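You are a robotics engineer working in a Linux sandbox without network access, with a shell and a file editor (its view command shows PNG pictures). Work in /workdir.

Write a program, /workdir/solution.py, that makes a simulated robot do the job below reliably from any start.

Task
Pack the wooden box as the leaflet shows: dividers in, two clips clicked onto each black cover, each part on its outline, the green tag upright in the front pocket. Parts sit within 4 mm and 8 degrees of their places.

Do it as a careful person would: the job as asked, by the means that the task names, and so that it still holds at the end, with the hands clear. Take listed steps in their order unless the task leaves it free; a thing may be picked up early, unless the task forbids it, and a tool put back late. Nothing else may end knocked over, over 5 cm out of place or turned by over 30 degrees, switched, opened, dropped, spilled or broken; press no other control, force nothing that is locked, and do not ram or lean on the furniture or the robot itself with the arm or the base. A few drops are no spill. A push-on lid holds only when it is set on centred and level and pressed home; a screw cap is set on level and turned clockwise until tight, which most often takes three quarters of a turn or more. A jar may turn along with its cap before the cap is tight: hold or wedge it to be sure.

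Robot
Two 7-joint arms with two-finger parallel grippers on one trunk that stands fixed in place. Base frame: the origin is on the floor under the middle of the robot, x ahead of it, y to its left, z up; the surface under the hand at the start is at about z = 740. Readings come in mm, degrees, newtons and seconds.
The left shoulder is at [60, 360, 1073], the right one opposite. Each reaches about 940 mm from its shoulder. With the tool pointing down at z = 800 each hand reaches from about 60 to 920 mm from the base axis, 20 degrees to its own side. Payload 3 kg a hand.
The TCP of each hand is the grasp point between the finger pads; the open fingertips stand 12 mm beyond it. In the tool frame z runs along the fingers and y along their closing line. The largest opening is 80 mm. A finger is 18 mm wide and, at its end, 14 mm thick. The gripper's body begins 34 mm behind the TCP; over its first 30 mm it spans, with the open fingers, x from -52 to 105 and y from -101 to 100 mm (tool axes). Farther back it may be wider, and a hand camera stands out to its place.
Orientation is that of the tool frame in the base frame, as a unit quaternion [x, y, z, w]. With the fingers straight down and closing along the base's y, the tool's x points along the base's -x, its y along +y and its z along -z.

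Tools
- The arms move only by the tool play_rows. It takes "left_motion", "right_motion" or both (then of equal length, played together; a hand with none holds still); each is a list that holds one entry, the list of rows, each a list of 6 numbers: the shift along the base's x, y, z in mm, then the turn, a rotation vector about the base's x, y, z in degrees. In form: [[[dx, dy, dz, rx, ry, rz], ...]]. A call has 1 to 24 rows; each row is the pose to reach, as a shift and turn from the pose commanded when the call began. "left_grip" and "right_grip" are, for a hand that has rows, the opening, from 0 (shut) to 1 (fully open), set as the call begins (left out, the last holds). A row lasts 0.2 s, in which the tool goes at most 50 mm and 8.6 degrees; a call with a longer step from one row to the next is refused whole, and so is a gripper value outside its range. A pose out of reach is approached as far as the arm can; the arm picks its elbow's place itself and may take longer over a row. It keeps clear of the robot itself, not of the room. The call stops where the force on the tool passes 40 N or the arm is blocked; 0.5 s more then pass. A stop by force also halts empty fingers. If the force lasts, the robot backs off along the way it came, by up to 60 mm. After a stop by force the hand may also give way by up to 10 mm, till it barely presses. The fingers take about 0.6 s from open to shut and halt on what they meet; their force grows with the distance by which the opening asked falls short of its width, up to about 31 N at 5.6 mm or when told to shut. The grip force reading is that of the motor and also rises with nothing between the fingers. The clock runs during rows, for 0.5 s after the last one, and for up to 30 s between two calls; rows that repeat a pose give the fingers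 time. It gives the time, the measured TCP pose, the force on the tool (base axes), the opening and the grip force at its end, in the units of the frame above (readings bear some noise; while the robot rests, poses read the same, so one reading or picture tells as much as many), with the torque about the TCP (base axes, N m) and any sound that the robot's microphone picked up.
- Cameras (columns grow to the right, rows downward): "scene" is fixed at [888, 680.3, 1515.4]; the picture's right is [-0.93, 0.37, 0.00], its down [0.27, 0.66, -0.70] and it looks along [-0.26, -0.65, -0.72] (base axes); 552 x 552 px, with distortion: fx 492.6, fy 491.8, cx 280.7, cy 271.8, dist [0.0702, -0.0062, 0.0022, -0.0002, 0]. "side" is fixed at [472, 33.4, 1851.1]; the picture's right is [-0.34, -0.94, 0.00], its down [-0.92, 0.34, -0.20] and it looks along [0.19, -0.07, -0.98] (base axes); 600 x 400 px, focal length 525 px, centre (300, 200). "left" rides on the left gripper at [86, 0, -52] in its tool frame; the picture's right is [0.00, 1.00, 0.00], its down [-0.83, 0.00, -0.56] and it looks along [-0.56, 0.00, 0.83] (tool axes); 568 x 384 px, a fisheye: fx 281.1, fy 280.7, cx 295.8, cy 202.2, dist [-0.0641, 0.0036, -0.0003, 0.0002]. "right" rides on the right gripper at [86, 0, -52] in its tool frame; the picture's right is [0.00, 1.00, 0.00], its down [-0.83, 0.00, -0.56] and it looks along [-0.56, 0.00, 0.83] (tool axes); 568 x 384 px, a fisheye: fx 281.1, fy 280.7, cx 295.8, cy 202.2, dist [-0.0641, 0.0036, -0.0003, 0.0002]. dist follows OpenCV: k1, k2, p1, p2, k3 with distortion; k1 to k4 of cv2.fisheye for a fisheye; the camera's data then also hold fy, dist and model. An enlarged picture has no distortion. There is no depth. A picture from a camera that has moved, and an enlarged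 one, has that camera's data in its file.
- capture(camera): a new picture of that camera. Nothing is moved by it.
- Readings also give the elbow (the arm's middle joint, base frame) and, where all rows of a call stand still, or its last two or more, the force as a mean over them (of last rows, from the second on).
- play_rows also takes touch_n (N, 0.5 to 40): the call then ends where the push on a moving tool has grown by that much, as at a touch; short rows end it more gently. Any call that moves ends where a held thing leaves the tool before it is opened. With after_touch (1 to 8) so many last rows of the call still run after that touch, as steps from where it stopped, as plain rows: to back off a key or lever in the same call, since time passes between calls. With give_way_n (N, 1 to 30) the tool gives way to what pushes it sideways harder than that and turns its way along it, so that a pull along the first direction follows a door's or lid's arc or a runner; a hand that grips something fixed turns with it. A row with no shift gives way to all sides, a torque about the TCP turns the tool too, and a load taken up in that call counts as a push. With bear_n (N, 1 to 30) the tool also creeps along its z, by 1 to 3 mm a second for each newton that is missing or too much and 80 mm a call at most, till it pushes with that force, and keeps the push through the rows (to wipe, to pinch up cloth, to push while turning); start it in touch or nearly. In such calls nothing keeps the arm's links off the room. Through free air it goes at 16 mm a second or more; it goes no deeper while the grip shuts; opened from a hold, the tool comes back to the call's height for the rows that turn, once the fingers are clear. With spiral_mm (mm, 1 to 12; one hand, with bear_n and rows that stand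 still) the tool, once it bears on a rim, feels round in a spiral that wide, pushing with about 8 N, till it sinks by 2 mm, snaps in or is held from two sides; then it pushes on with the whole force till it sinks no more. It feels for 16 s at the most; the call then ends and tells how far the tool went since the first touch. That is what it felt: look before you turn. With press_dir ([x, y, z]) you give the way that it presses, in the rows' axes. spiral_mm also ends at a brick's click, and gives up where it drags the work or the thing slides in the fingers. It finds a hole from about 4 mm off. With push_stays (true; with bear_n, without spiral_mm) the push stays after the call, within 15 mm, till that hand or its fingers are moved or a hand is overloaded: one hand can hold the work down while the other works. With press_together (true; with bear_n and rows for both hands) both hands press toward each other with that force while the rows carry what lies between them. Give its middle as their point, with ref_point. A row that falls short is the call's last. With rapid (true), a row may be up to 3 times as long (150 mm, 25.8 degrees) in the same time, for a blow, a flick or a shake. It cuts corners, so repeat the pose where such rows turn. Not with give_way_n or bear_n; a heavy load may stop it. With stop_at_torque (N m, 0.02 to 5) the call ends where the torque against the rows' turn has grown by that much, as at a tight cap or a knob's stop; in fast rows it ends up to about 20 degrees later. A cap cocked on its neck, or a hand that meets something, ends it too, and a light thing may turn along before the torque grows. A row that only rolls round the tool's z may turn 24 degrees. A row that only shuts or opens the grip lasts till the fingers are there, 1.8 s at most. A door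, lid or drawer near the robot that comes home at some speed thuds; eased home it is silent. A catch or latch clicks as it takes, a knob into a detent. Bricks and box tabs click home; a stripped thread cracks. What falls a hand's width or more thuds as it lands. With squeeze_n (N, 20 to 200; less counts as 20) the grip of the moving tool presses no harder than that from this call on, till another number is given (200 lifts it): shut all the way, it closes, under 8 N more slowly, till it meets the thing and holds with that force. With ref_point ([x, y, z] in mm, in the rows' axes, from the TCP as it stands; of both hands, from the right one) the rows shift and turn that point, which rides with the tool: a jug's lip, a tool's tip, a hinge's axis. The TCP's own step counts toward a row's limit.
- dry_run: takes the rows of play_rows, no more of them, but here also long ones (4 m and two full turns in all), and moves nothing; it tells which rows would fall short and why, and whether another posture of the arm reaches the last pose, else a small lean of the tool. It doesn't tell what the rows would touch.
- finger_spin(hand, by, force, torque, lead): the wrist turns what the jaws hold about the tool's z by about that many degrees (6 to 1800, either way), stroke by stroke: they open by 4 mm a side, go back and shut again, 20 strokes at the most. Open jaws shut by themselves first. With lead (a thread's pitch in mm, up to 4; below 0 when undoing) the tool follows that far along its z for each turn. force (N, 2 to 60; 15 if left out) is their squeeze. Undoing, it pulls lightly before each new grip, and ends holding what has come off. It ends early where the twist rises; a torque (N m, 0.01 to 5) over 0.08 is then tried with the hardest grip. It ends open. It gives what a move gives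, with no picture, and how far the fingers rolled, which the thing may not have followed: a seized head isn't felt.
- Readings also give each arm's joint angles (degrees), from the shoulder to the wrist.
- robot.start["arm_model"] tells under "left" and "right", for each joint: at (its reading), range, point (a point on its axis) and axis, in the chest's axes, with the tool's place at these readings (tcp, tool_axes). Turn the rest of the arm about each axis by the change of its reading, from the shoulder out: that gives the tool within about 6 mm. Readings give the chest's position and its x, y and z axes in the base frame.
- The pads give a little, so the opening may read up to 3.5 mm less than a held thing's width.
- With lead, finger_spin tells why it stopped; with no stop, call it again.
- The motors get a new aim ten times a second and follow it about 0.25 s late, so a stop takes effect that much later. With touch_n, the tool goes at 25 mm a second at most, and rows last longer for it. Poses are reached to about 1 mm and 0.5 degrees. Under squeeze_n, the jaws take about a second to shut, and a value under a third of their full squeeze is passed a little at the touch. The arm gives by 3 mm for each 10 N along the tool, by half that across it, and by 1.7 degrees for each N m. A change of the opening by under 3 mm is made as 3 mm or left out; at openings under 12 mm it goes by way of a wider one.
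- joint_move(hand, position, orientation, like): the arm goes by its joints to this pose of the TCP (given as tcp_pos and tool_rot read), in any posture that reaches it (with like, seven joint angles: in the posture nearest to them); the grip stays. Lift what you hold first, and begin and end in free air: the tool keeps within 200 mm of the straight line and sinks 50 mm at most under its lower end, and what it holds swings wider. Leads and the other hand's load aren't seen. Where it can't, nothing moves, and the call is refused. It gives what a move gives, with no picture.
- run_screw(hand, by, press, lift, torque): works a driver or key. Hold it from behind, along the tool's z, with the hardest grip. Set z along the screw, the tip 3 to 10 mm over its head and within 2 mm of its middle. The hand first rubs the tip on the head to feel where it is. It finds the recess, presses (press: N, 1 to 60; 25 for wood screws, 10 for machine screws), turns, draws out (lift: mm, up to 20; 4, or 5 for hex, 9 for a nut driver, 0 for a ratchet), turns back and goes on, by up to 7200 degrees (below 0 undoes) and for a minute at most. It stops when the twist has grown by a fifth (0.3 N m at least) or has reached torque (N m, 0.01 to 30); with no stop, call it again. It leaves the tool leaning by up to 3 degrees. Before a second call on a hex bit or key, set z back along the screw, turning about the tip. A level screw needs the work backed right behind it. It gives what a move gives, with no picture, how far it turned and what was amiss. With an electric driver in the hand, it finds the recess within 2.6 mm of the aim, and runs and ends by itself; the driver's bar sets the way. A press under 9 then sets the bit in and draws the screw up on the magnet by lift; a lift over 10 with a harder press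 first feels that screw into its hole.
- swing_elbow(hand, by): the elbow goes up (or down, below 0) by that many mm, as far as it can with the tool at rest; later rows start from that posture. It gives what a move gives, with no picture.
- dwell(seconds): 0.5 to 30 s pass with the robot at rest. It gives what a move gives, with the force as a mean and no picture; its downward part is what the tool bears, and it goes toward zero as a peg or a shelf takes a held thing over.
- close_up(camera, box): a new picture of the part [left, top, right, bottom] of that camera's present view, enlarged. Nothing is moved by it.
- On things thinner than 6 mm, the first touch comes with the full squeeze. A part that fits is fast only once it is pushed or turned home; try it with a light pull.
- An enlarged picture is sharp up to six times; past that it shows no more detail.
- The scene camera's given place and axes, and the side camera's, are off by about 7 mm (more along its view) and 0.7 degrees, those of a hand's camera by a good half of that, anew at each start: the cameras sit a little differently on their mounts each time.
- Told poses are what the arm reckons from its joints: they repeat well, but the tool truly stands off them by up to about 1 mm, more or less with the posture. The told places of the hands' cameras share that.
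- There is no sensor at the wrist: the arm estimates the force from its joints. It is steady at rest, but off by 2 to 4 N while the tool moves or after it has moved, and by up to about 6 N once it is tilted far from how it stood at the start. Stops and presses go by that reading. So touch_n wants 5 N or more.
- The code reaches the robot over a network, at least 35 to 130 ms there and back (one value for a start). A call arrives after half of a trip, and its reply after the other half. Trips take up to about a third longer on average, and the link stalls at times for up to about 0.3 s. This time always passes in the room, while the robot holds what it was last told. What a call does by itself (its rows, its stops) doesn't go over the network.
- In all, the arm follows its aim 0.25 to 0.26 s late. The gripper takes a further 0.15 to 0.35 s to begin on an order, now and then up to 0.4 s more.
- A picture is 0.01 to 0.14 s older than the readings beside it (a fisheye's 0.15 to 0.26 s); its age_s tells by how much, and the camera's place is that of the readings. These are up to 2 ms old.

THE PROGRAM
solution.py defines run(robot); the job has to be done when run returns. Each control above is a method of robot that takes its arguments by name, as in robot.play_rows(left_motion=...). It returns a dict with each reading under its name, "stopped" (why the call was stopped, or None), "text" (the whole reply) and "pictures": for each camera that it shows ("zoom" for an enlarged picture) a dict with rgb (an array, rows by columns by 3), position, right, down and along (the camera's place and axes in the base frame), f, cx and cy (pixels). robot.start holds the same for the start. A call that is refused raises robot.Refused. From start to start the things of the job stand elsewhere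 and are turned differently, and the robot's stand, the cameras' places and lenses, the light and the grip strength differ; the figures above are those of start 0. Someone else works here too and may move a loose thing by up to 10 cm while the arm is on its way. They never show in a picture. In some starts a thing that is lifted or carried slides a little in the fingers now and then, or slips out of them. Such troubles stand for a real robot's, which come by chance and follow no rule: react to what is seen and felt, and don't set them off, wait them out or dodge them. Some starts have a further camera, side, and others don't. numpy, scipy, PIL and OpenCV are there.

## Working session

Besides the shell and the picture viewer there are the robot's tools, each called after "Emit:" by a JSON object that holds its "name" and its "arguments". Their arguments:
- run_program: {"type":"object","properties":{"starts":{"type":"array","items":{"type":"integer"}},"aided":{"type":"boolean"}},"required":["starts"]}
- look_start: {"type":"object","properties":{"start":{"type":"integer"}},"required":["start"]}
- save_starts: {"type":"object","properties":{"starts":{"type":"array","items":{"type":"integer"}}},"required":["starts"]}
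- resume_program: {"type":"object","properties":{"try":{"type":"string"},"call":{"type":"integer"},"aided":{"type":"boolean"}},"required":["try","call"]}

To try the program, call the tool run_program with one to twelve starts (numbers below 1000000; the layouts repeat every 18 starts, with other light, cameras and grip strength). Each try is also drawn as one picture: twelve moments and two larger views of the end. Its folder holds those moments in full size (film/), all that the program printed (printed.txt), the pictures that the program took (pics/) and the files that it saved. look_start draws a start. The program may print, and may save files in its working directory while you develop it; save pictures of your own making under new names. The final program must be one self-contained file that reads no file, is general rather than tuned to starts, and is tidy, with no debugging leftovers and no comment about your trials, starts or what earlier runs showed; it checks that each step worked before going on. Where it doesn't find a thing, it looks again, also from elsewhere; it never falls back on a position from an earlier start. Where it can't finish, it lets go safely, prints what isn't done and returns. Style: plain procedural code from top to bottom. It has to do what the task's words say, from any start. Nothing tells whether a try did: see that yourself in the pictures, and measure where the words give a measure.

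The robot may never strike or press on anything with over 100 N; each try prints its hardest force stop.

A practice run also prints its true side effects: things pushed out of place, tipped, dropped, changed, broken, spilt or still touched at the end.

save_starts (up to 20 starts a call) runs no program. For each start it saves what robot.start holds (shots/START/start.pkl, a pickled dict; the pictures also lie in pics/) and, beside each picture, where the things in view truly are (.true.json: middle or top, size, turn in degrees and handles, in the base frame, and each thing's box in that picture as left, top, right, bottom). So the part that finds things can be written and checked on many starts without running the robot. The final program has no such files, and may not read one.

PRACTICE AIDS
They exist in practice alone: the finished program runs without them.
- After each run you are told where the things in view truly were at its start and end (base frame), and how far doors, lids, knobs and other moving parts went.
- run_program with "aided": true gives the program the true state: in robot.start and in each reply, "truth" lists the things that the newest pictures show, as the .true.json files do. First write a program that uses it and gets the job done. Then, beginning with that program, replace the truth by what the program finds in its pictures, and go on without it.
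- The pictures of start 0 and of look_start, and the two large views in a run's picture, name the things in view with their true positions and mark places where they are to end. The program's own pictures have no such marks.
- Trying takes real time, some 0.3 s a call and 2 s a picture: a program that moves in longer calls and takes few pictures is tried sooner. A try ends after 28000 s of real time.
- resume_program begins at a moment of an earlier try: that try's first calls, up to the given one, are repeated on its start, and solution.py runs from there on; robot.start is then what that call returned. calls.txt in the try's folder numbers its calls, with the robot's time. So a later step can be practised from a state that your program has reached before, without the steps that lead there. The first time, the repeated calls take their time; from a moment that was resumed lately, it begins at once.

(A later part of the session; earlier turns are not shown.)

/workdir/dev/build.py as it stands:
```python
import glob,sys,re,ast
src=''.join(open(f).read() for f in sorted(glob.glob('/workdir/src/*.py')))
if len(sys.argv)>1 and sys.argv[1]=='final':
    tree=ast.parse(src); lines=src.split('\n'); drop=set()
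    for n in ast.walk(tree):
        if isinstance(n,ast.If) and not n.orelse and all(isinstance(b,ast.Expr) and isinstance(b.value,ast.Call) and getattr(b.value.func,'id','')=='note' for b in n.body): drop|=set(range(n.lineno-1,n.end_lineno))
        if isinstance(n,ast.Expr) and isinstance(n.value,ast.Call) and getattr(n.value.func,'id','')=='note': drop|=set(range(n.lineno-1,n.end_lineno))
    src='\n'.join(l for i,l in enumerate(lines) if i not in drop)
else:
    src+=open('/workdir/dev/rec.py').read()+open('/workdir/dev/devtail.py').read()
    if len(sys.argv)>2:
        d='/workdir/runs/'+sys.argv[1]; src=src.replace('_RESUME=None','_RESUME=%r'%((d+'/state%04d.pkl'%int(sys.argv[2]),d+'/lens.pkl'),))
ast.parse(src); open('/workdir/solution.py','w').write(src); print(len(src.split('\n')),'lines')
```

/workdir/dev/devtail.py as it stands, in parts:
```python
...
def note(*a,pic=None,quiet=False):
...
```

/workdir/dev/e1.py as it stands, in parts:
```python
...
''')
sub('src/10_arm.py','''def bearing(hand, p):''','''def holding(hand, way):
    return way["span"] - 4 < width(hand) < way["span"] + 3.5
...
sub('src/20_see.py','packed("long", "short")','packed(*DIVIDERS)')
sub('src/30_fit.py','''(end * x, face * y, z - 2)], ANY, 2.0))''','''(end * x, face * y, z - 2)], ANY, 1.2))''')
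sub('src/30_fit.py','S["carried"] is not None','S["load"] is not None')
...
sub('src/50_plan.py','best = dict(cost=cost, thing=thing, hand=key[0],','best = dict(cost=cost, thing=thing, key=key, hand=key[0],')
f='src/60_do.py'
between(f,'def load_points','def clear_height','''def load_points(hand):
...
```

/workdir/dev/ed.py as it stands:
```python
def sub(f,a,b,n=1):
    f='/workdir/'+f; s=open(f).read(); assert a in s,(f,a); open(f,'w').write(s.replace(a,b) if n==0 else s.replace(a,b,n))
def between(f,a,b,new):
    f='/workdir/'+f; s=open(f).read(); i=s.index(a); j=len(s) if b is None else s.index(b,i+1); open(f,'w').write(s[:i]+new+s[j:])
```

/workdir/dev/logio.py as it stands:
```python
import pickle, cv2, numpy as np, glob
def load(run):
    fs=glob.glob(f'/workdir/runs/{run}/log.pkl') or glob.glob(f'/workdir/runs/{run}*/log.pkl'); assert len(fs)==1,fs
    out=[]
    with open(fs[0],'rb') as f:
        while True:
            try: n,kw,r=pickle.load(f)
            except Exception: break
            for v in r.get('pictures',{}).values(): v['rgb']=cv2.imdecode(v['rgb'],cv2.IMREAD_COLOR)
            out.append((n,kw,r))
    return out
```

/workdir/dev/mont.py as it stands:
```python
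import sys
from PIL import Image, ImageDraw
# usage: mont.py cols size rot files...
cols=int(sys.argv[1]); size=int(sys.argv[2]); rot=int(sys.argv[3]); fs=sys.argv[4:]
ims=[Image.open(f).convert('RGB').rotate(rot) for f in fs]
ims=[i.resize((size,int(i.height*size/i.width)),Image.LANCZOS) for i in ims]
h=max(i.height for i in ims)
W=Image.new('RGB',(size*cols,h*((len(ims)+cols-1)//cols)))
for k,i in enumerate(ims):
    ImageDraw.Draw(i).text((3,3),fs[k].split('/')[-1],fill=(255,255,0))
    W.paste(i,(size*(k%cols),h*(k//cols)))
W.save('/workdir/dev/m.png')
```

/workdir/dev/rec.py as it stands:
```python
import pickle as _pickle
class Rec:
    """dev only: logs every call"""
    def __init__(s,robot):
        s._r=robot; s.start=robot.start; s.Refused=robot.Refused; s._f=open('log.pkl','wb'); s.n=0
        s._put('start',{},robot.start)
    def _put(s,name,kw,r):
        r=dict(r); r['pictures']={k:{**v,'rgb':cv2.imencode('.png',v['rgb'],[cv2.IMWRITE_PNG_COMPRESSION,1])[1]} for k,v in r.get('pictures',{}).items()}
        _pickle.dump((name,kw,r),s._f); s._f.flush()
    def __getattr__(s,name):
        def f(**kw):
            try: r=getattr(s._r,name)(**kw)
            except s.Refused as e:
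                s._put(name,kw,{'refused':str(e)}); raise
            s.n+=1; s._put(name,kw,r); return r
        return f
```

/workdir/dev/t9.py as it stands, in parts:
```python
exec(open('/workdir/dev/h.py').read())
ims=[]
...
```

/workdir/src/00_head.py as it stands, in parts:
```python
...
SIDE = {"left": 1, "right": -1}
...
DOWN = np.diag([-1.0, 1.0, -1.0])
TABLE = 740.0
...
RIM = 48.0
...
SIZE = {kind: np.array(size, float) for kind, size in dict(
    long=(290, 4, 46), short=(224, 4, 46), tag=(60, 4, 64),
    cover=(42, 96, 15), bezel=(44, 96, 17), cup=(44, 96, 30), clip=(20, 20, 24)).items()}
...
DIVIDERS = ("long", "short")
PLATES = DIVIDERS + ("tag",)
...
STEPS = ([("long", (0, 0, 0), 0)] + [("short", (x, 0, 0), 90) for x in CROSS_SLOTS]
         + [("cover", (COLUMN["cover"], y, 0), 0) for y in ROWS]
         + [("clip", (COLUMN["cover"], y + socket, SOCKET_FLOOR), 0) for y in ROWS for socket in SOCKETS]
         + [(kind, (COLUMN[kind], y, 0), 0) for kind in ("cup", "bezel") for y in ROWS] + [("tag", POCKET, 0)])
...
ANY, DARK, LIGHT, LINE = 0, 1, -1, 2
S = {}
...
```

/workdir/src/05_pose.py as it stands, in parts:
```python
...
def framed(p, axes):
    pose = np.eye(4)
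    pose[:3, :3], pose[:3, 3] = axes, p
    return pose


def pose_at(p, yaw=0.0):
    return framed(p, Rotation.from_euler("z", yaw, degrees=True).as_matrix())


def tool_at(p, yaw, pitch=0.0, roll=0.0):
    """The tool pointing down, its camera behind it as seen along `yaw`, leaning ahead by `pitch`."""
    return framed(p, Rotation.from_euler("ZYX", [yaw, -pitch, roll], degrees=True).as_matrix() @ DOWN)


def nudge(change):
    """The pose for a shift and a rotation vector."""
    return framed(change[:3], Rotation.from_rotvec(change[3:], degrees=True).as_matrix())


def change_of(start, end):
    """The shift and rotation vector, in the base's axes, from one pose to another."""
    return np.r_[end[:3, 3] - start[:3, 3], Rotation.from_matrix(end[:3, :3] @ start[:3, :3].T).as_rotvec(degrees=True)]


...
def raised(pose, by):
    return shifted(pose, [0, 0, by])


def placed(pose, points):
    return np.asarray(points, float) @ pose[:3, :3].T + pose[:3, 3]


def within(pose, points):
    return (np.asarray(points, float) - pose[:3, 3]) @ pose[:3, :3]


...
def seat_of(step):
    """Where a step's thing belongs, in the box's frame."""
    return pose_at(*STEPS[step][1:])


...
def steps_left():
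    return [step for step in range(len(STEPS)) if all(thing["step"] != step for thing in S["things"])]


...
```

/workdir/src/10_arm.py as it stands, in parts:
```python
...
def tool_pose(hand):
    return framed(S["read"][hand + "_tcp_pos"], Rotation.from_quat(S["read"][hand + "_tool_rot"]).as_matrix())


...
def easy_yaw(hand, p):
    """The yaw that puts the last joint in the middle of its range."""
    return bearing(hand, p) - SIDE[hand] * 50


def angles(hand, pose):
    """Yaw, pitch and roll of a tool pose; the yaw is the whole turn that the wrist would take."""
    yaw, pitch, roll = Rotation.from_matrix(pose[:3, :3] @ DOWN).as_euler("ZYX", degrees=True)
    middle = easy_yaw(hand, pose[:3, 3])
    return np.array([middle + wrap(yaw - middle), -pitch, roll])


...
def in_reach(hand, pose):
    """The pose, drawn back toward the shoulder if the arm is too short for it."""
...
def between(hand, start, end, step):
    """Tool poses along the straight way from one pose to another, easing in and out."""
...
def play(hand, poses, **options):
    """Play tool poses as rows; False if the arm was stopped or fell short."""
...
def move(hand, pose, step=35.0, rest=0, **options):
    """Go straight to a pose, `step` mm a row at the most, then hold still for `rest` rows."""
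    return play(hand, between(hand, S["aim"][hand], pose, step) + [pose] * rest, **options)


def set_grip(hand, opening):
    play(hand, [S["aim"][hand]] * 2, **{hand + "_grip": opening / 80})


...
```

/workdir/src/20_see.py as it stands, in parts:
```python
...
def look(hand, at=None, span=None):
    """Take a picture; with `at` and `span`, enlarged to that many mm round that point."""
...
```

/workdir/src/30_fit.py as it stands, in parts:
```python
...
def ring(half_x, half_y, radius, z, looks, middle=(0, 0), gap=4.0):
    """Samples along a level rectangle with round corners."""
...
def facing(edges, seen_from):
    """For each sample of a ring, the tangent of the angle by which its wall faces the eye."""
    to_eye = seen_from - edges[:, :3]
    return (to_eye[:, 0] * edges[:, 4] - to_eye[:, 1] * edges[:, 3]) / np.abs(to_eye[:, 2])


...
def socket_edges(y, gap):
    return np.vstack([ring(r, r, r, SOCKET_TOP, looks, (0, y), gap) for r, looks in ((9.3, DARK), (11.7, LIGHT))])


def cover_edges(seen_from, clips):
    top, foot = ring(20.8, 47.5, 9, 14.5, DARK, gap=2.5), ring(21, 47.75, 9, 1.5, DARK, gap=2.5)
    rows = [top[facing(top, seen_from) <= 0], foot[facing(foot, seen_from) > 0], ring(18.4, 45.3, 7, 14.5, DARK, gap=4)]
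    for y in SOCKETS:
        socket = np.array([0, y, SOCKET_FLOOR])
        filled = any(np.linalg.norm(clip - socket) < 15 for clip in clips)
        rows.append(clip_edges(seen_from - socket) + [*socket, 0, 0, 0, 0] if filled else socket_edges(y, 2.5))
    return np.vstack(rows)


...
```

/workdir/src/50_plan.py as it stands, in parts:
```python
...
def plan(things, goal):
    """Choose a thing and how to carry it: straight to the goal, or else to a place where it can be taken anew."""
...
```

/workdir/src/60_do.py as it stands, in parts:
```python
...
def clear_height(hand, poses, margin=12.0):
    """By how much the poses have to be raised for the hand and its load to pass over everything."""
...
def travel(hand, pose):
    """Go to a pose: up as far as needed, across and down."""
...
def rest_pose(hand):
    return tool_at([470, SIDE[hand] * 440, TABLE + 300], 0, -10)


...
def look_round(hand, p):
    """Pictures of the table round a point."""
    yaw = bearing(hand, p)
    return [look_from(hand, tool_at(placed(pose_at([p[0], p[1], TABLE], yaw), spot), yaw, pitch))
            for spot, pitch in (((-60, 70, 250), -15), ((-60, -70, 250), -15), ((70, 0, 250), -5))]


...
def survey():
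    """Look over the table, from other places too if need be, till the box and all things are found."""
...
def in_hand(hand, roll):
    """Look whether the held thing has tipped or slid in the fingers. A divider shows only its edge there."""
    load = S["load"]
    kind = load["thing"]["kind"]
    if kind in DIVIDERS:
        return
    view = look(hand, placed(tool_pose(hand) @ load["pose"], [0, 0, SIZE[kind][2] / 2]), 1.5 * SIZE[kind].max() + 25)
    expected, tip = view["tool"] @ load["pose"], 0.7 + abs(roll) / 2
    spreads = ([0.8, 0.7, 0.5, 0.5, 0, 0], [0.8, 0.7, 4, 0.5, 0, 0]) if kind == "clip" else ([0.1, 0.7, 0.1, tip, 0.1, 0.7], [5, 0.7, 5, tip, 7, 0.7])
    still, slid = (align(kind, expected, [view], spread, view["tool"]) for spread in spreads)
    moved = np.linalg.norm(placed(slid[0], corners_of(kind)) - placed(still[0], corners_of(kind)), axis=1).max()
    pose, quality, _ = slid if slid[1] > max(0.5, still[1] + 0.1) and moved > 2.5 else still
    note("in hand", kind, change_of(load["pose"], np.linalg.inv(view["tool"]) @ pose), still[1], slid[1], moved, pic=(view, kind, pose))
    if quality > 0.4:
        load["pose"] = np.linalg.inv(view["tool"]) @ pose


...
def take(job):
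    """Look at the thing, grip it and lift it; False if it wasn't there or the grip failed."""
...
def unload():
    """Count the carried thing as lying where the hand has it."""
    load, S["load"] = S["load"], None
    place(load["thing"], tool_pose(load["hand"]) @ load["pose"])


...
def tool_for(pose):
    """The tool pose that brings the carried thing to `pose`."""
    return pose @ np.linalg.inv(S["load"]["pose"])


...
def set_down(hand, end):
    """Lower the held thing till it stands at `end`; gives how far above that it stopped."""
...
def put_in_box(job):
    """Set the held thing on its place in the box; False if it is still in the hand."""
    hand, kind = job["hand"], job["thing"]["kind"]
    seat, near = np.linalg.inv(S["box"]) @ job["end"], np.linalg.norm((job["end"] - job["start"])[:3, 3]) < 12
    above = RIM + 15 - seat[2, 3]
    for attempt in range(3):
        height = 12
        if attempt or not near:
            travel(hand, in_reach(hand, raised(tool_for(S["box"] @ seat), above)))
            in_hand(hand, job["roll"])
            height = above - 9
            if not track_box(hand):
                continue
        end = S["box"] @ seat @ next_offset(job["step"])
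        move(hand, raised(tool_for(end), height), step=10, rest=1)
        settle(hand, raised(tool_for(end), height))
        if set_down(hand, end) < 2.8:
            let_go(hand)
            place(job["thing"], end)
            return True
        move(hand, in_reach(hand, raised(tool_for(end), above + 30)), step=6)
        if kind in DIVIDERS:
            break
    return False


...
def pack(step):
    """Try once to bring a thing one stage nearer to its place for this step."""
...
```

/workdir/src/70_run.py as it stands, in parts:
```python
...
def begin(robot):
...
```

View /workdir/start0/pics/000_scene.png

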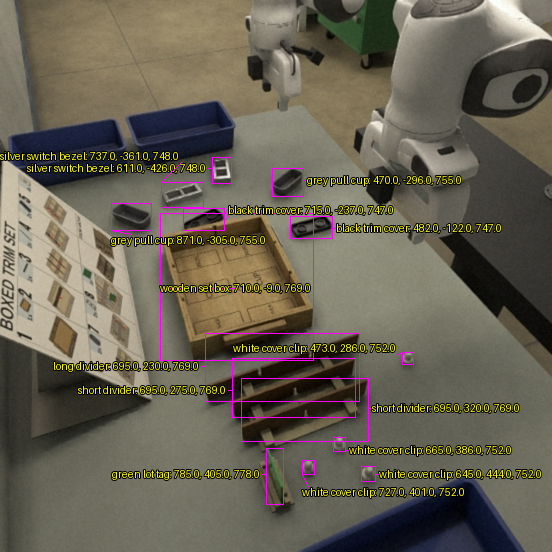

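```bash
cd /workdir && cat > /tmp/e.py <<'E'
import sys; sys.path.insert(0,'/workdir/dev')
from ed import *
sub('src/30_fit.py','''    top, foot = ring(20.8, 47.5, 9, 14.5, DARK, gap=2.5), ring(21, 47.75, 9, 1.5, DARK, gap=2.5)
    rows = [top[facing(top, seen_from) <= 0], foot[facing(foot, seen_from) > 0], ring(18.4, 45.3, 7, 14.5, DARK, gap=4)]''',
'''    top, foot = ring(21, 47.9, 8.1, 13.7, DARK, gap=2.5), ring(20.6, 47.3, 8.5, 1.8, DARK, gap=2.5)
    rows = [top[facing(top, seen_from) <= 0], foot[facing(foot, seen_from) > 0], ring(18.7, 45.6, 7, 14.2, DARK, gap=4)]''')
sub('src/30_fit.py','((9.3, DARK), (11.7, LIGHT))','((9.4, DARK), (11.7, LIGHT))')
sub('src/60_do.py','[5, 0.7, 5, tip, 7, 0.7])','[1.5, 0.7, 5, tip, 4, 0.7])')
sub('src/60_do.py','and moved > 2.5 else still','and moved > 3.2 else still')
sub('src/60_do.py','if set_down(hand, end) < 2.8:','if set_down(hand, end) < (14 if kind in DIVIDERS else 2.8):')
E
python /tmp/e.py; for d in runs/015* runs/016*; do grep -B6 LOST $d/notes.txt | grep -E "== job|LOST" | sed "s|^|$(basename $d) |" | cut -c1-130; done
python - <<'E'
import sys; sys.path.insert(0,'/workdir/dev')
from logio import load
L=load('016_start128')
for n,kw,r in L[343:352]:
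    for t in r.get('truth') or []:
        if 'clip' in t['name']: print(n,t)
E
```

```text
016_start126 #125 == job short left 0 0 0 [694.2 274.6] [711.0 -59.2] True 6.85
016_start126 #135 LOST short [698.5 199.0 812.1]
016_start126 #233 == job short left 0 0 0 [704.7 236.7] [710.6 -59.4] True 6.88
016_start126 #245 LOST short [689.3 188.9 812.6]
016_start126 #400 == job clip left 0 0 0 [664.7 385.2] [686.1 86.0] True 16.86
016_start126 #409 LOST clip [665.3 386.0 806.6]
016_start128 #333 == job clip left 0 0 0 [670.9 422.0] [751.0 13.6] True 18.98
016_start128 #342 LOST clip [687.1 275.9 821.6]
016_start131 #403 == job cup right 90 0 0 [504.6 -272.9] [619.0 92.4] True 20.99
016_start131 #414 LOST cup [516.6 -230.6 811.8]
016_start132 #348 == job clip left 0 0 0 [705.0 487.1] [820.1 147.6] True 24.47
016_start132 #357 LOST clip [706.1 487.1 797.5]
016_start132 #535 == job bezel right 0 0 0 [814.1 -403.4] [779.8 -42.0] True 25.81
016_start132 #545 LOST bezel [810.1 -343.4 813.5]
016_start132 #553 == job bezel right 0 0 0 [808.9 -369.2] [779.8 -42.0] True 23.23
016_start132 #562 LOST bezel [800.7 -270.4 813.6]
016_start133 #320 == job clip left 0 0 0 [627.1 425.9] [747.4 67.8] True 17.87
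016_start133 #329 LOST clip [734.1 151.6 821.6]
play_rows {'name': 'white cover clip', 'centre': [467.0, 342.0, 752.0], 'size': [20.0, 19.0, 24.0], 'yaw': 176.0, 'tilt': 0, 'foot_top_z': [740.0, 764.0]}
play_rows {'name': 'white cover clip', 'centre': [758.0, 122.0, 771.0], 'size': [20.0, 19.0, 24.0], 'yaw': -135.0, 'tilt': 0, 'foot_top_z': [759.0, 783.0]}
play_rows {'name': 'white cover clip', 'centre': [754.0, 75.0, 771.0], 'size': [20.0, 19.0, 24.0], 'yaw': 111.0, 'tilt': 0, 'foot_top_z': [759.0, 783.0]}
play_rows {'name': 'white cover clip', 'centre': [658.0, 314.0, 754.0], 'size': [20.0, 19.0, 24.0], 'yaw': 118.0, 'tilt': 105, 'foot_top_z': [738.0, 770.0]}
play_rows {'name': 'white cover clip', 'centre': [467.0, 342.0, 752.0], 'size': [20.0, 19.0, 24.0], 'yaw': 176.0, 'tilt': 0, 'foot_top_z': [740.0, 764.0]}
play_rows {'name': 'white cover clip', 'centre': [758.0, 122.0, 771.0], 'size': [20.0, 19.0, 24.0], 'yaw': -135.0, 'tilt': 0, 'foot_top_z': [759.0, 783.0]}
play_rows {'name': 'white cover clip', 'centre': [754.0, 75.0, 771.0], 'size': [20.0, 19.0, 24.0], 'yaw': 111.0, 'tilt': 0, 'foot_top_z': [759.0, 783.0]}
play_rows {'name': 'white cover clip', 'centre': [658.0, 314.0, 754.0], 'size': [20.0, 19.0, 24.0], 'yaw': 118.0, 'tilt': 105, 'foot_top_z': [738.0, 770.0]}
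play_rows {'name': 'white cover clip', 'centre': [467.0, 342.0, 752.0], 'size': [20.0, 19.0, 24.0], 'yaw': 176.0, 'tilt': 0, 'foot_top_z': [740.0, 764.0]}
play_rows {'name': 'white cover clip', 'centre': [758.0, 122.0, 771.0], 'size': [20.0, 19.0, 24.0], 'yaw': -135.0, 'tilt': 0, 'foot_top_z': [759.0, 783.0]}
play_rows {'name': 'white cover clip', 'centre': [754.0, 75.0, 771.0], 'size': [20.0, 19.0, 24.0], 'yaw': 111.0, 'tilt': 0, 'foot_top_z': [759.0, 783.0]}
play_rows {'name': 'white cover clip', 'centre': [658.0, 314.0, 754.0], 'size': [20.0, 19.0, 24.0], 'yaw': 118.0, 'tilt': 105, 'foot_top_z': [738.0, 770.0]}
play_rows {'name': 'white cover clip', 'centre': [467.0, 342.0, 752.0], 'size': [20.0, 19.0, 24.0], 'yaw': 176.0, 'tilt': 0, 'foot_top_z': [740.0, 764.0]}
play_rows {'name': 'white cover clip', 'centre': [758.0, 122.0, 771.0], 'size': [20.0, 19.0, 24.0], 'yaw': -135.0, 'tilt': 0, 'foot_top_z': [759.0, 783.0]}
play_rows {'name': 'white cover clip', 'centre': [754.0, 75.0, 771.0], 'size': [20.0, 19.0, 24.0], 'yaw': 111.0, 'tilt': 0, 'foot_top_z': [759.0, 783.0]}
play_rows {'name': 'white cover clip', 'centre': [658.0, 314.0, 754.0], 'size': [20.0, 19.0, 24.0], 'yaw': 118.0, 'tilt': 105, 'foot_top_z': [738.0, 770.0]}
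capture {'name': 'white cover clip', 'centre': [467.0, 342.0, 752.0], 'size': [20.0, 19.0, 24.0], 'yaw': 176.0, 'tilt': 0, 'foot_top_z': [740.0, 764.0]}
capture {'name': 'white cover clip', 'centre': [758.0, 122.0, 771.0], 'size': [20.0, 19.0, 24.0], 'yaw': -135.0, 'tilt': 0, 'foot_top_z': [759.0, 783.0]}
capture {'name': 'white cover clip', 'centre': [754.0, 75.0, 771.0], 'size': [20.0, 19.0, 24.0], 'yaw': 111.0, 'tilt': 0, 'foot_top_z': [759.0, 783.0]}
capture {'name': 'white cover clip', 'centre': [658.0, 314.0, 754.0], 'size': [20.0, 19.0, 24.0], 'yaw': 118.0, 'tilt': 105, 'foot_top_z': [738.0, 770.0]}
play_rows {'name': 'white cover clip', 'centre': [467.0, 342.0, 752.0], 'size': [20.0, 19.0, 24.0], 'yaw': 176.0, 'tilt': 0, 'foot_top_z': [740.0, 764.0]}
play_rows {'name': 'white cover clip', 'centre': [758.0, 122.0, 771.0], 'size': [20.0, 19.0, 24.0], 'yaw': -135.0, 'tilt': 0, 'foot_top_z': [759.0, 783.0]}
play_rows {'name': 'white cover clip', 'centre': [754.0, 75.0, 771.0], 'size': [20.0, 19.0, 24.0], 'yaw': 111.0, 'tilt': 0, 'foot_top_z': [759.0, 783.0]}
play_rows {'name': 'white cover clip', 'centre': [658.0, 314.0, 754.0], 'size': [20.0, 19.0, 24.0], 'yaw': 118.0, 'tilt': 105, 'foot_top_z': [738.0, 770.0]}
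capture {'name': 'white cover clip', 'centre': [467.0, 342.0, 752.0], 'size': [20.0, 19.0, 24.0], 'yaw': 176.0, 'tilt': 0, 'foot_top_z': [740.0, 764.0]}
capture {'name': 'white cover clip', 'centre': [758.0, 122.0, 771.0], 'size': [20.0, 19.0, 24.0], 'yaw': -135.0, 'tilt': 0, 'foot_top_z': [759.0, 783.0]}
capture {'name': 'white cover clip', 'centre': [754.0, 75.0, 771.0], 'size': [20.0, 19.0, 24.0], 'yaw': 111.0, 'tilt': 0, 'foot_top_z': [759.0, 783.0]}
capture {'name': 'white cover clip', 'centre': [658.0, 314.0, 754.0], 'size': [20.0, 19.0, 24.0], 'yaw': 118.0, 'tilt': 105, 'foot_top_z': [738.0, 770.0]}
play_rows {'name': 'white cover clip', 'centre': [467.0, 342.0, 752.0], 'size': [20.0, 19.0, 24.0], 'yaw': 176.0, 'tilt': 0, 'foot_top_z': [740.0, 764.0]}
play_rows {'name': 'white cover clip', 'centre': [758.0, 122.0, 771.0], 'size': [20.0, 19.0, 24.0], 'yaw': -135.0, 'tilt': 0, 'foot_top_z': [759.0, 783.0]}
play_rows {'name': 'white cover clip', 'centre': [754.0, 75.0, 771.0], 'size': [20.0, 19.0, 24.0], 'yaw': 111.0, 'tilt': 0, 'foot_top_z': [759.0, 783.0]}
play_rows {'name': 'white cover clip', 'centre': [658.0, 314.0, 754.0], 'size': [20.0, 19.0, 24.0], 'yaw': 118.0, 'tilt': 105, 'foot_top_z': [738.0, 770.0]}
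capture {'name': 'white cover clip', 'centre': [467.0, 342.0, 752.0], 'size': [20.0, 19.0, 24.0], 'yaw': 176.0, 'tilt': 0, 'foot_top_z': [740.0, 764.0]}
capture {'name': 'white cover clip', 'centre': [758.0, 122.0, 771.0], 'size': [20.0, 19.0, 24.0], 'yaw': -135.0, 'tilt': 0, 'foot_top_z': [759.0, 783.0]}
capture {'name': 'white cover clip', 'centre': [754.0, 75.0, 771.0], 'size': [20.0, 19.0, 24.0], 'yaw': 111.0, 'tilt': 0, 'foot_top_z': [759.0, 783.0]}
capture {'name': 'white cover clip', 'centre': [658.0, 314.0, 754.0], 'size': [20.0, 19.0, 24.0], 'yaw': 118.0, 'tilt': 105, 'foot_top_z': [738.0, 770.0]}
```

```bash
cd /workdir && cat > /tmp/e.py <<'E'
import sys; sys.path.insert(0,'/workdir/dev')
from ed import *
sub('src/05_pose.py','''    return framed(p, Rotation.from_euler("ZYX", [yaw, -pitch, roll], degrees=True).as_matrix() @ DOWN)''',
'''    return pose_at(p, yaw) @ nudge([0, 0, 0, roll, -pitch, 0]) @ framed([0, 0, 0], DOWN)''')
sub('src/10_arm.py','''    yaw, pitch, roll = Rotation.from_matrix(pose[:3, :3] @ DOWN).as_euler("ZYX", degrees=True)
    middle = easy_yaw(hand, pose[:3, 3])
''','''    z, w = Rotation.from_matrix(pose[:3, :3] @ DOWN).as_quat()[2:]
    yaw, middle = np.degrees(2 * np.arctan2(z, w)), easy_yaw(hand, pose[:3, 3])
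    roll, pitch = change_of(framed([0, 0, 0], DOWN), pose_at([0, 0, 0], -yaw) @ pose)[3:5]
''')
sub('dev/build.py',"    if len(sys.argv)>2:\n","    if sys.argv[1:2]==['exp']: src+=open(sys.argv[2]).read(); del sys.argv[1:3]\n    if len(sys.argv)>2:\n")
E
python /tmp/e.py; cat > dev/x1.py <<'E'

def _run(robot):
    begin(robot)
    def show(tag):
        r=S['read']
        print(tag,*[f"{h[0]} miss {np.round(change_of(tool_pose(h),W[h]),0)} j {np.round(r[h+'_joint angles'])} F {np.round(r[h+'_contact_force'])}" for h in SIDE],r['stopped'],'reach' in r['text'],sep='\n   ')
    M=np.array([520,0,930.])
    cases=[('clip',dict(left=(M+[0,6,0],-90,55,0),right=(M+[0,-6,0],90,55,0))),
           ('tag',dict(left=(M+[0,18,-18],-90,45,0),right=(M+[0,-18,18],90,45,0))),
           ('div',dict(left=(M+[-40,10,-10],0,0,-45),right=(M+[40,-10,10],180,0,-45))),
           ('flip',dict(left=(M+[-25,6,0],0,0,-90),right=(M+[25,-6,0],0,0,90))),
           ('flip2',dict(left=(M+[0,6,25],-90,90,0),right=(M+[0,-6,-25],90,90,0)))]
    for name,c in cases:
        W={h:tool_at(*c[h]) for h in SIDE}
        for h in SIDE:
            set_grip(h,25 if name=='clip' else 50)
            up=tool_at(M+[0,SIDE[h]*230,0],c[h][1])
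            move(h,up); move(h,W[h]@pose_at([0,0,-70]))
        move('left',W['left'],step=15,rest=1); move('right',W['right'],step=8,rest=1); show(name)
        cv2.imwrite(name+'.png',robot.close_up(camera='scene',box=[200,0,500,300])['pictures']['zoom']['rgb'][...,::-1])
        for h in SIDE: move(h,W[h]@pose_at([0,0,-70]),step=15)
        for h in SIDE: move(h,tool_at(M+[0,SIDE[h]*230,0],c[h][1]))
    for h in SIDE: W[h]=rest_pose(h); move(h,W[h])
    show('end')
E
python dev/build.py exp dev/x1.py
```

```text
1526 lines
```

Emit:
{"name": "run_program", "arguments": {"starts": [0]}}

```text
start 0: the program ran to its end; ended at 144 s after 68 calls; force stops 0; side effects: none; picture: runs/017_start0/film.png
truly, at the start (base frame, mm): wooden set box middle [710.0, -9.0, 769.0], turned -93.0 degrees; long divider middle [695.0, 230.0, 769.0], turned 0.0 degrees; short divider middle [695.0, 320.0, 769.0], turned 0.0 degrees; short divider middle [695.0, 275.0, 769.0], turned 0.0 degrees; black trim cover middle [482.0, -122.0, 747.0], turned -90.0 degrees; grey pull cup middle [470.0, -296.0, 755.0], turned -59.0 degrees; silver switch bezel middle [611.0, -426.0, 748.0], turned -13.0 degrees; black trim cover middle [715.0, -237.0, 747.0], turned -71.0 degrees; grey pull cup middle [871.0, -305.0, 755.0], turned 40.0 degrees; silver switch bezel middle [737.0, -361.0, 748.0], turned 96.0 degrees; green lot tag middle [785.0, 405.0, 778.0], turned -90.0 degrees; white cover clip middle [473.0, 286.0, 752.0], turned -77.0 degrees; white cover clip middle [645.0, 444.0, 752.0], turned -63.0 degrees; white cover clip middle [665.0, 386.0, 752.0], turned -92.0 degrees; white cover clip middle [727.0, 401.0, 752.0], turned 171.0 degrees
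truly, at the end (base frame, mm): wooden set box middle [710.0, -9.0, 769.0], turned -93.0 degrees; long divider middle [695.0, 230.0, 769.0], turned 0.0 degrees; short divider middle [695.0, 320.0, 769.0], turned 0.0 degrees; short divider middle [695.0, 275.0, 769.0], turned 0.0 degrees; black trim cover middle [482.0, -122.0, 747.0], turned -90.0 degrees; grey pull cup middle [470.0, -296.0, 755.0], turned -59.0 degrees; silver switch bezel middle [611.0, -426.0, 748.0], turned -13.0 degrees; black trim cover middle [715.0, -237.0, 747.0], turned -71.0 degrees; grey pull cup middle [871.0, -305.0, 755.0], turned 40.0 degrees; silver switch bezel middle [737.0, -361.0, 748.0], turned 96.0 degrees; green lot tag middle [785.0, 405.0, 778.0], turned -90.0 degrees; white cover clip middle [473.0, 286.0, 752.0], turned -77.0 degrees; white cover clip middle [645.0, 444.0, 752.0], turned -63.0 degrees; white cover clip middle [665.0, 386.0, 752.0], turned -92.0 degrees; white cover clip middle [727.0, 401.0, 752.0], turned 171.0 degrees; blue stock tote middle [670.0, -600.0, 777.0], turned -90.0 degrees
clip
   l miss [-2. -7.  5. -1. -0. -0.] j [  18.   15.   10.  129.   86.   43. -134.] F [  2.  11. -11.]
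   r miss [-2.  6. -4. -0.  0. -0.] j [  16.   14.   13.  130.   86.   44. -133.] F [  0. -13.  10.]
   None
   False
tag
   l miss [ 0. -0.  0. -0. -0.  0.] j [  18.   15.   13.  130.   76.   36. -125.] F [-1. -2.  1.]
   r miss [-0.  0. -0.  0.  0.  0.] j [  18.   10.   13.  130.   72.   37. -119.] F [ 1. -1. -1.]
   None
   False
div
   l miss [ 0.  0.  0. -0. -0.  0.] j [ 23.  10.  12. 135.  81.  34. -36.] F [0. 1. 2.]
   r miss [ 0.  0.  0.  0.  0. -0.] j [  13.   17.   17.  123.   67.   37. -207.] F [ 2. -0.  1.]
   None
   False
flip
   l miss [-0.  0.  0. -0.  0.  0.] j [ 12.  23.   9. 133. 107.  79. -69.] F [ 0. -0. -1.]
   r miss [0. 0. 0. 0. 0. 0.] j [  6.  29.  13. 125. 103.  76. -65.] F [ 2. -1.  1.]
   None
   False
flip2
   l miss [-0. -0.  0.  0.  0. -0.] j [  11.   22.    8.  130.  106.   79. -155.] F [-1. -0. -1.]
   r miss [ 0.  0.  0.  0. -0. -0.] j [   5.   30.   14.  128.  104.   77. -159.] F [ 2. -0.  1.]
   None
   False
end
   l miss [-0.  0.  0.  0.  0.  0.] j [ -3. -15.  -7. 138.  -4.  67.  -8.] F [ 0.  1. -0.]
   r miss [-0.  0.  0.  0.  0.  0.] j [ -5. -15.  -5. 138.  -3.  67.  -8.] F [-0. -1. -0.]
   None
   False
```

```bash
cd /workdir && python dev/mont.py 3 480 0 runs/017_start0/{clip,tag,div,flip,flip2}.png
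```

```text
(no output)
```

View /workdir/dev/m.png

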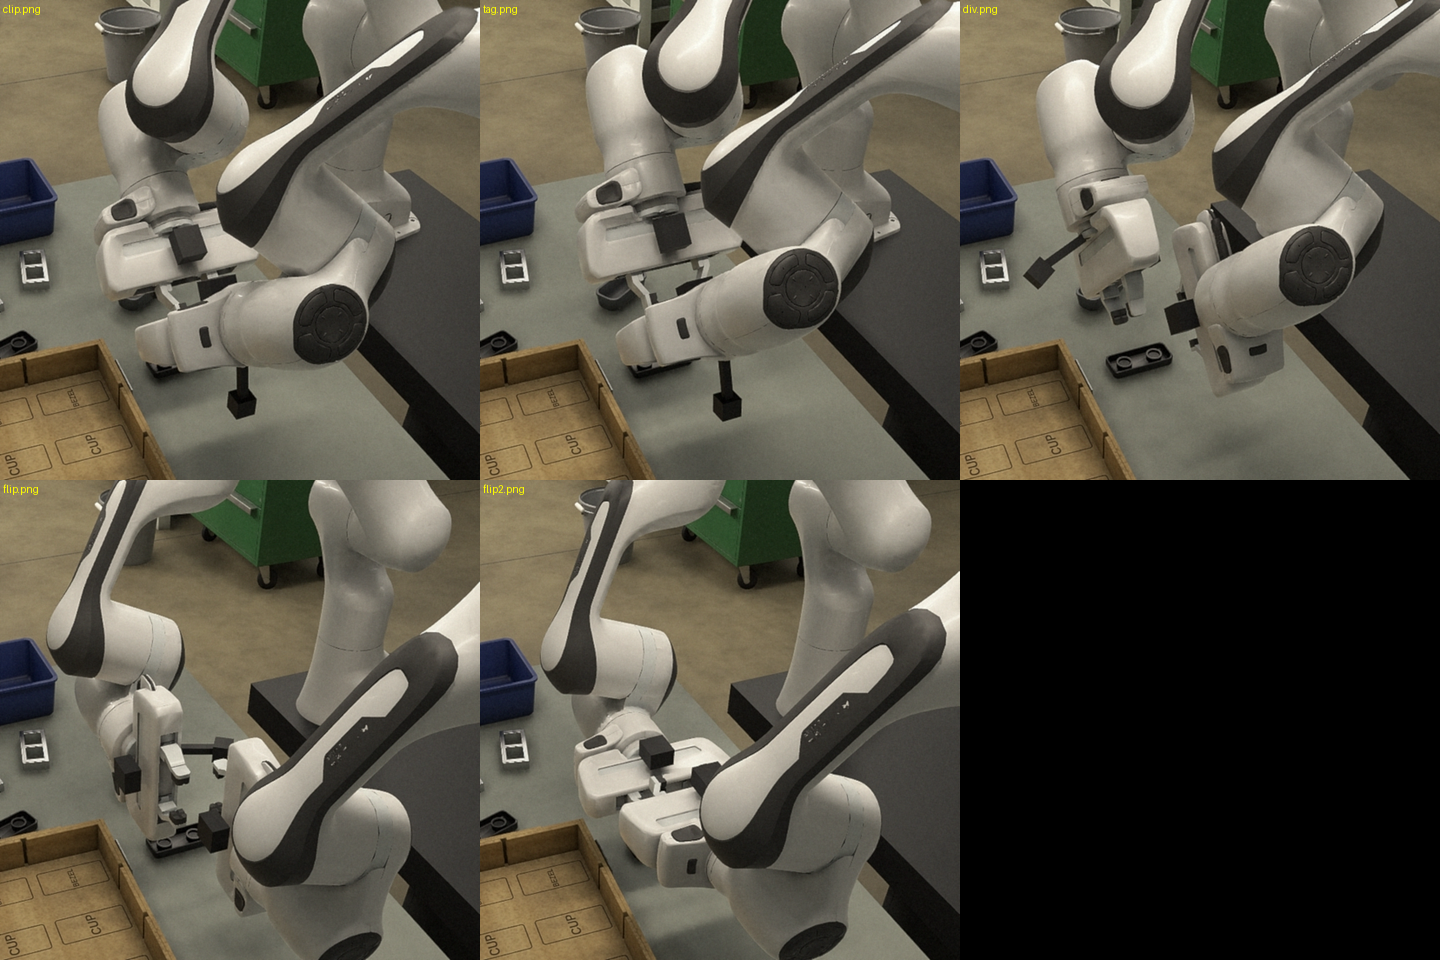

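```bash
cd /workdir
cat > dev/x2.py <<'E'

NAMES={'long divider':'long','short divider':'short','green lot tag':'tag','black trim cover':'cover','grey pull cup':'cup','silver switch bezel':'bezel','white cover clip':'clip'}
def _run(robot):
    begin(robot); survey()
    rng=np.random.default_rng(int(S['box'][0,3]*1000)); drops=[]
    mode=int(rng.integers(0,1000))%2
    good=[0,1,2,3] if mode else [[],[0],[0,1]][rng.integers(3)]
    for step in range(len(STEPS)):
        kind=STEPS[step][0]
        if step in good:
            for _ in range(3):
                if step in steps_left(): pack(step)
            continue
        if not mode and kind not in PLATES and step%2==0: continue
        goal=S['box']@seat_of(step)
        loose=[t for t in S['things'] if t['kind']==kind and t['step'] is None and not t.get('gone')]
        job=plan(loose,goal)
        if not job: continue
        hand,thing=job['hand'],job['thing']
        try:
            if not take(job): continue
            end=in_reach(hand,raised(tool_for(job['end']),RIM+15-seat_of(step)[2,3] if job['direct'] else 35))
            start=S['aim'][hand]; level=max(start[2,3],end[2,3]); ends=[raised(e,level-e[2,3]) for e in(start,end)]
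            lift=clear_height(hand,between(hand,*ends,12)+ends); ends=[in_reach(hand,raised(e,lift)) for e in ends]
            move(hand,ends[0],step=20)
            rows=between(hand,*ends,35); rows+=[rows[-1]]*3
            k=int(rng.integers(0,len(rows)-3)) if rng.random()<0.7 else len(rows)-4
            if k: play(hand,rows[:k])
            play(hand,rows[k:k+5],**{hand+'_grip':(job['way']['span']+(8 if job['way']['hold']==0 else -8))/80})
        except Lost: pass
        if S['load']: unload()
        thing['gone']=True; p=thing['pose'][:3,3].copy()
        move(hand,in_reach(hand,raised(S['aim'][hand],70)),step=10); set_grip(hand,80)
        known=[(t['kind'],t['pose']) for t in S['things'] if t is not thing]
        far=look_round(hand,p)
        T=[t for t in S['robot'].capture(camera=hand)['truth']+robot.capture(camera='scene')['truth'] if NAMES.get(t['name'])==kind]
        T=[t for t in T if all(np.linalg.norm(placed(q,[0,0,SIZE[k][2]/2])[:2]-t['centre'][:2])>6 for k,q in known if k==kind)]
        if not T: note('DROP',kind,'not seen'); continue
        t=min(T,key=lambda t:np.linalg.norm(p[:2]-t['centre'][:2])); c=np.array(t['centre']); near=[]
        for turn in(-110,0,110):
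            yaw=easy_yaw(hand,c)+turn
            travel(hand,in_reach(hand,tool_at(placed(pose_at([c[0],c[1],TABLE],yaw),[35,0,120+SIZE[kind].max()/3]),yaw)))
            near.append(look(hand,c,1.3*SIZE[kind].max()+50))
        note('DROP',kind,c-p,c,'tilt',t['tilt'],t['foot_top_z'],'box',within(S['box'],c))
        strip=lambda v:{k:x for k,x in v.items() if k!='colour'}
        drops.append(dict(kind=kind,t=t,p=p,far=[strip(v) for v in far],near=[strip(v) for v in near],hand=hand,
            S=_pickle.loads(_pickle.dumps({k:S[k] for k in('box','mount','things','grey','load','rack','stand','shoulder')})),index=[i for i,x in enumerate(S['things']) if x is thing][0],room=S['room'].astype(np.float16)))
        thing['pose']=pose_at(c-[0,0,SIZE[kind][2]/2],t['yaw'])
        _pickle.dump(drops,open('drops.pkl','wb'))
E
python dev/build.py exp dev/x2.py
```

```text
1551 lines
```

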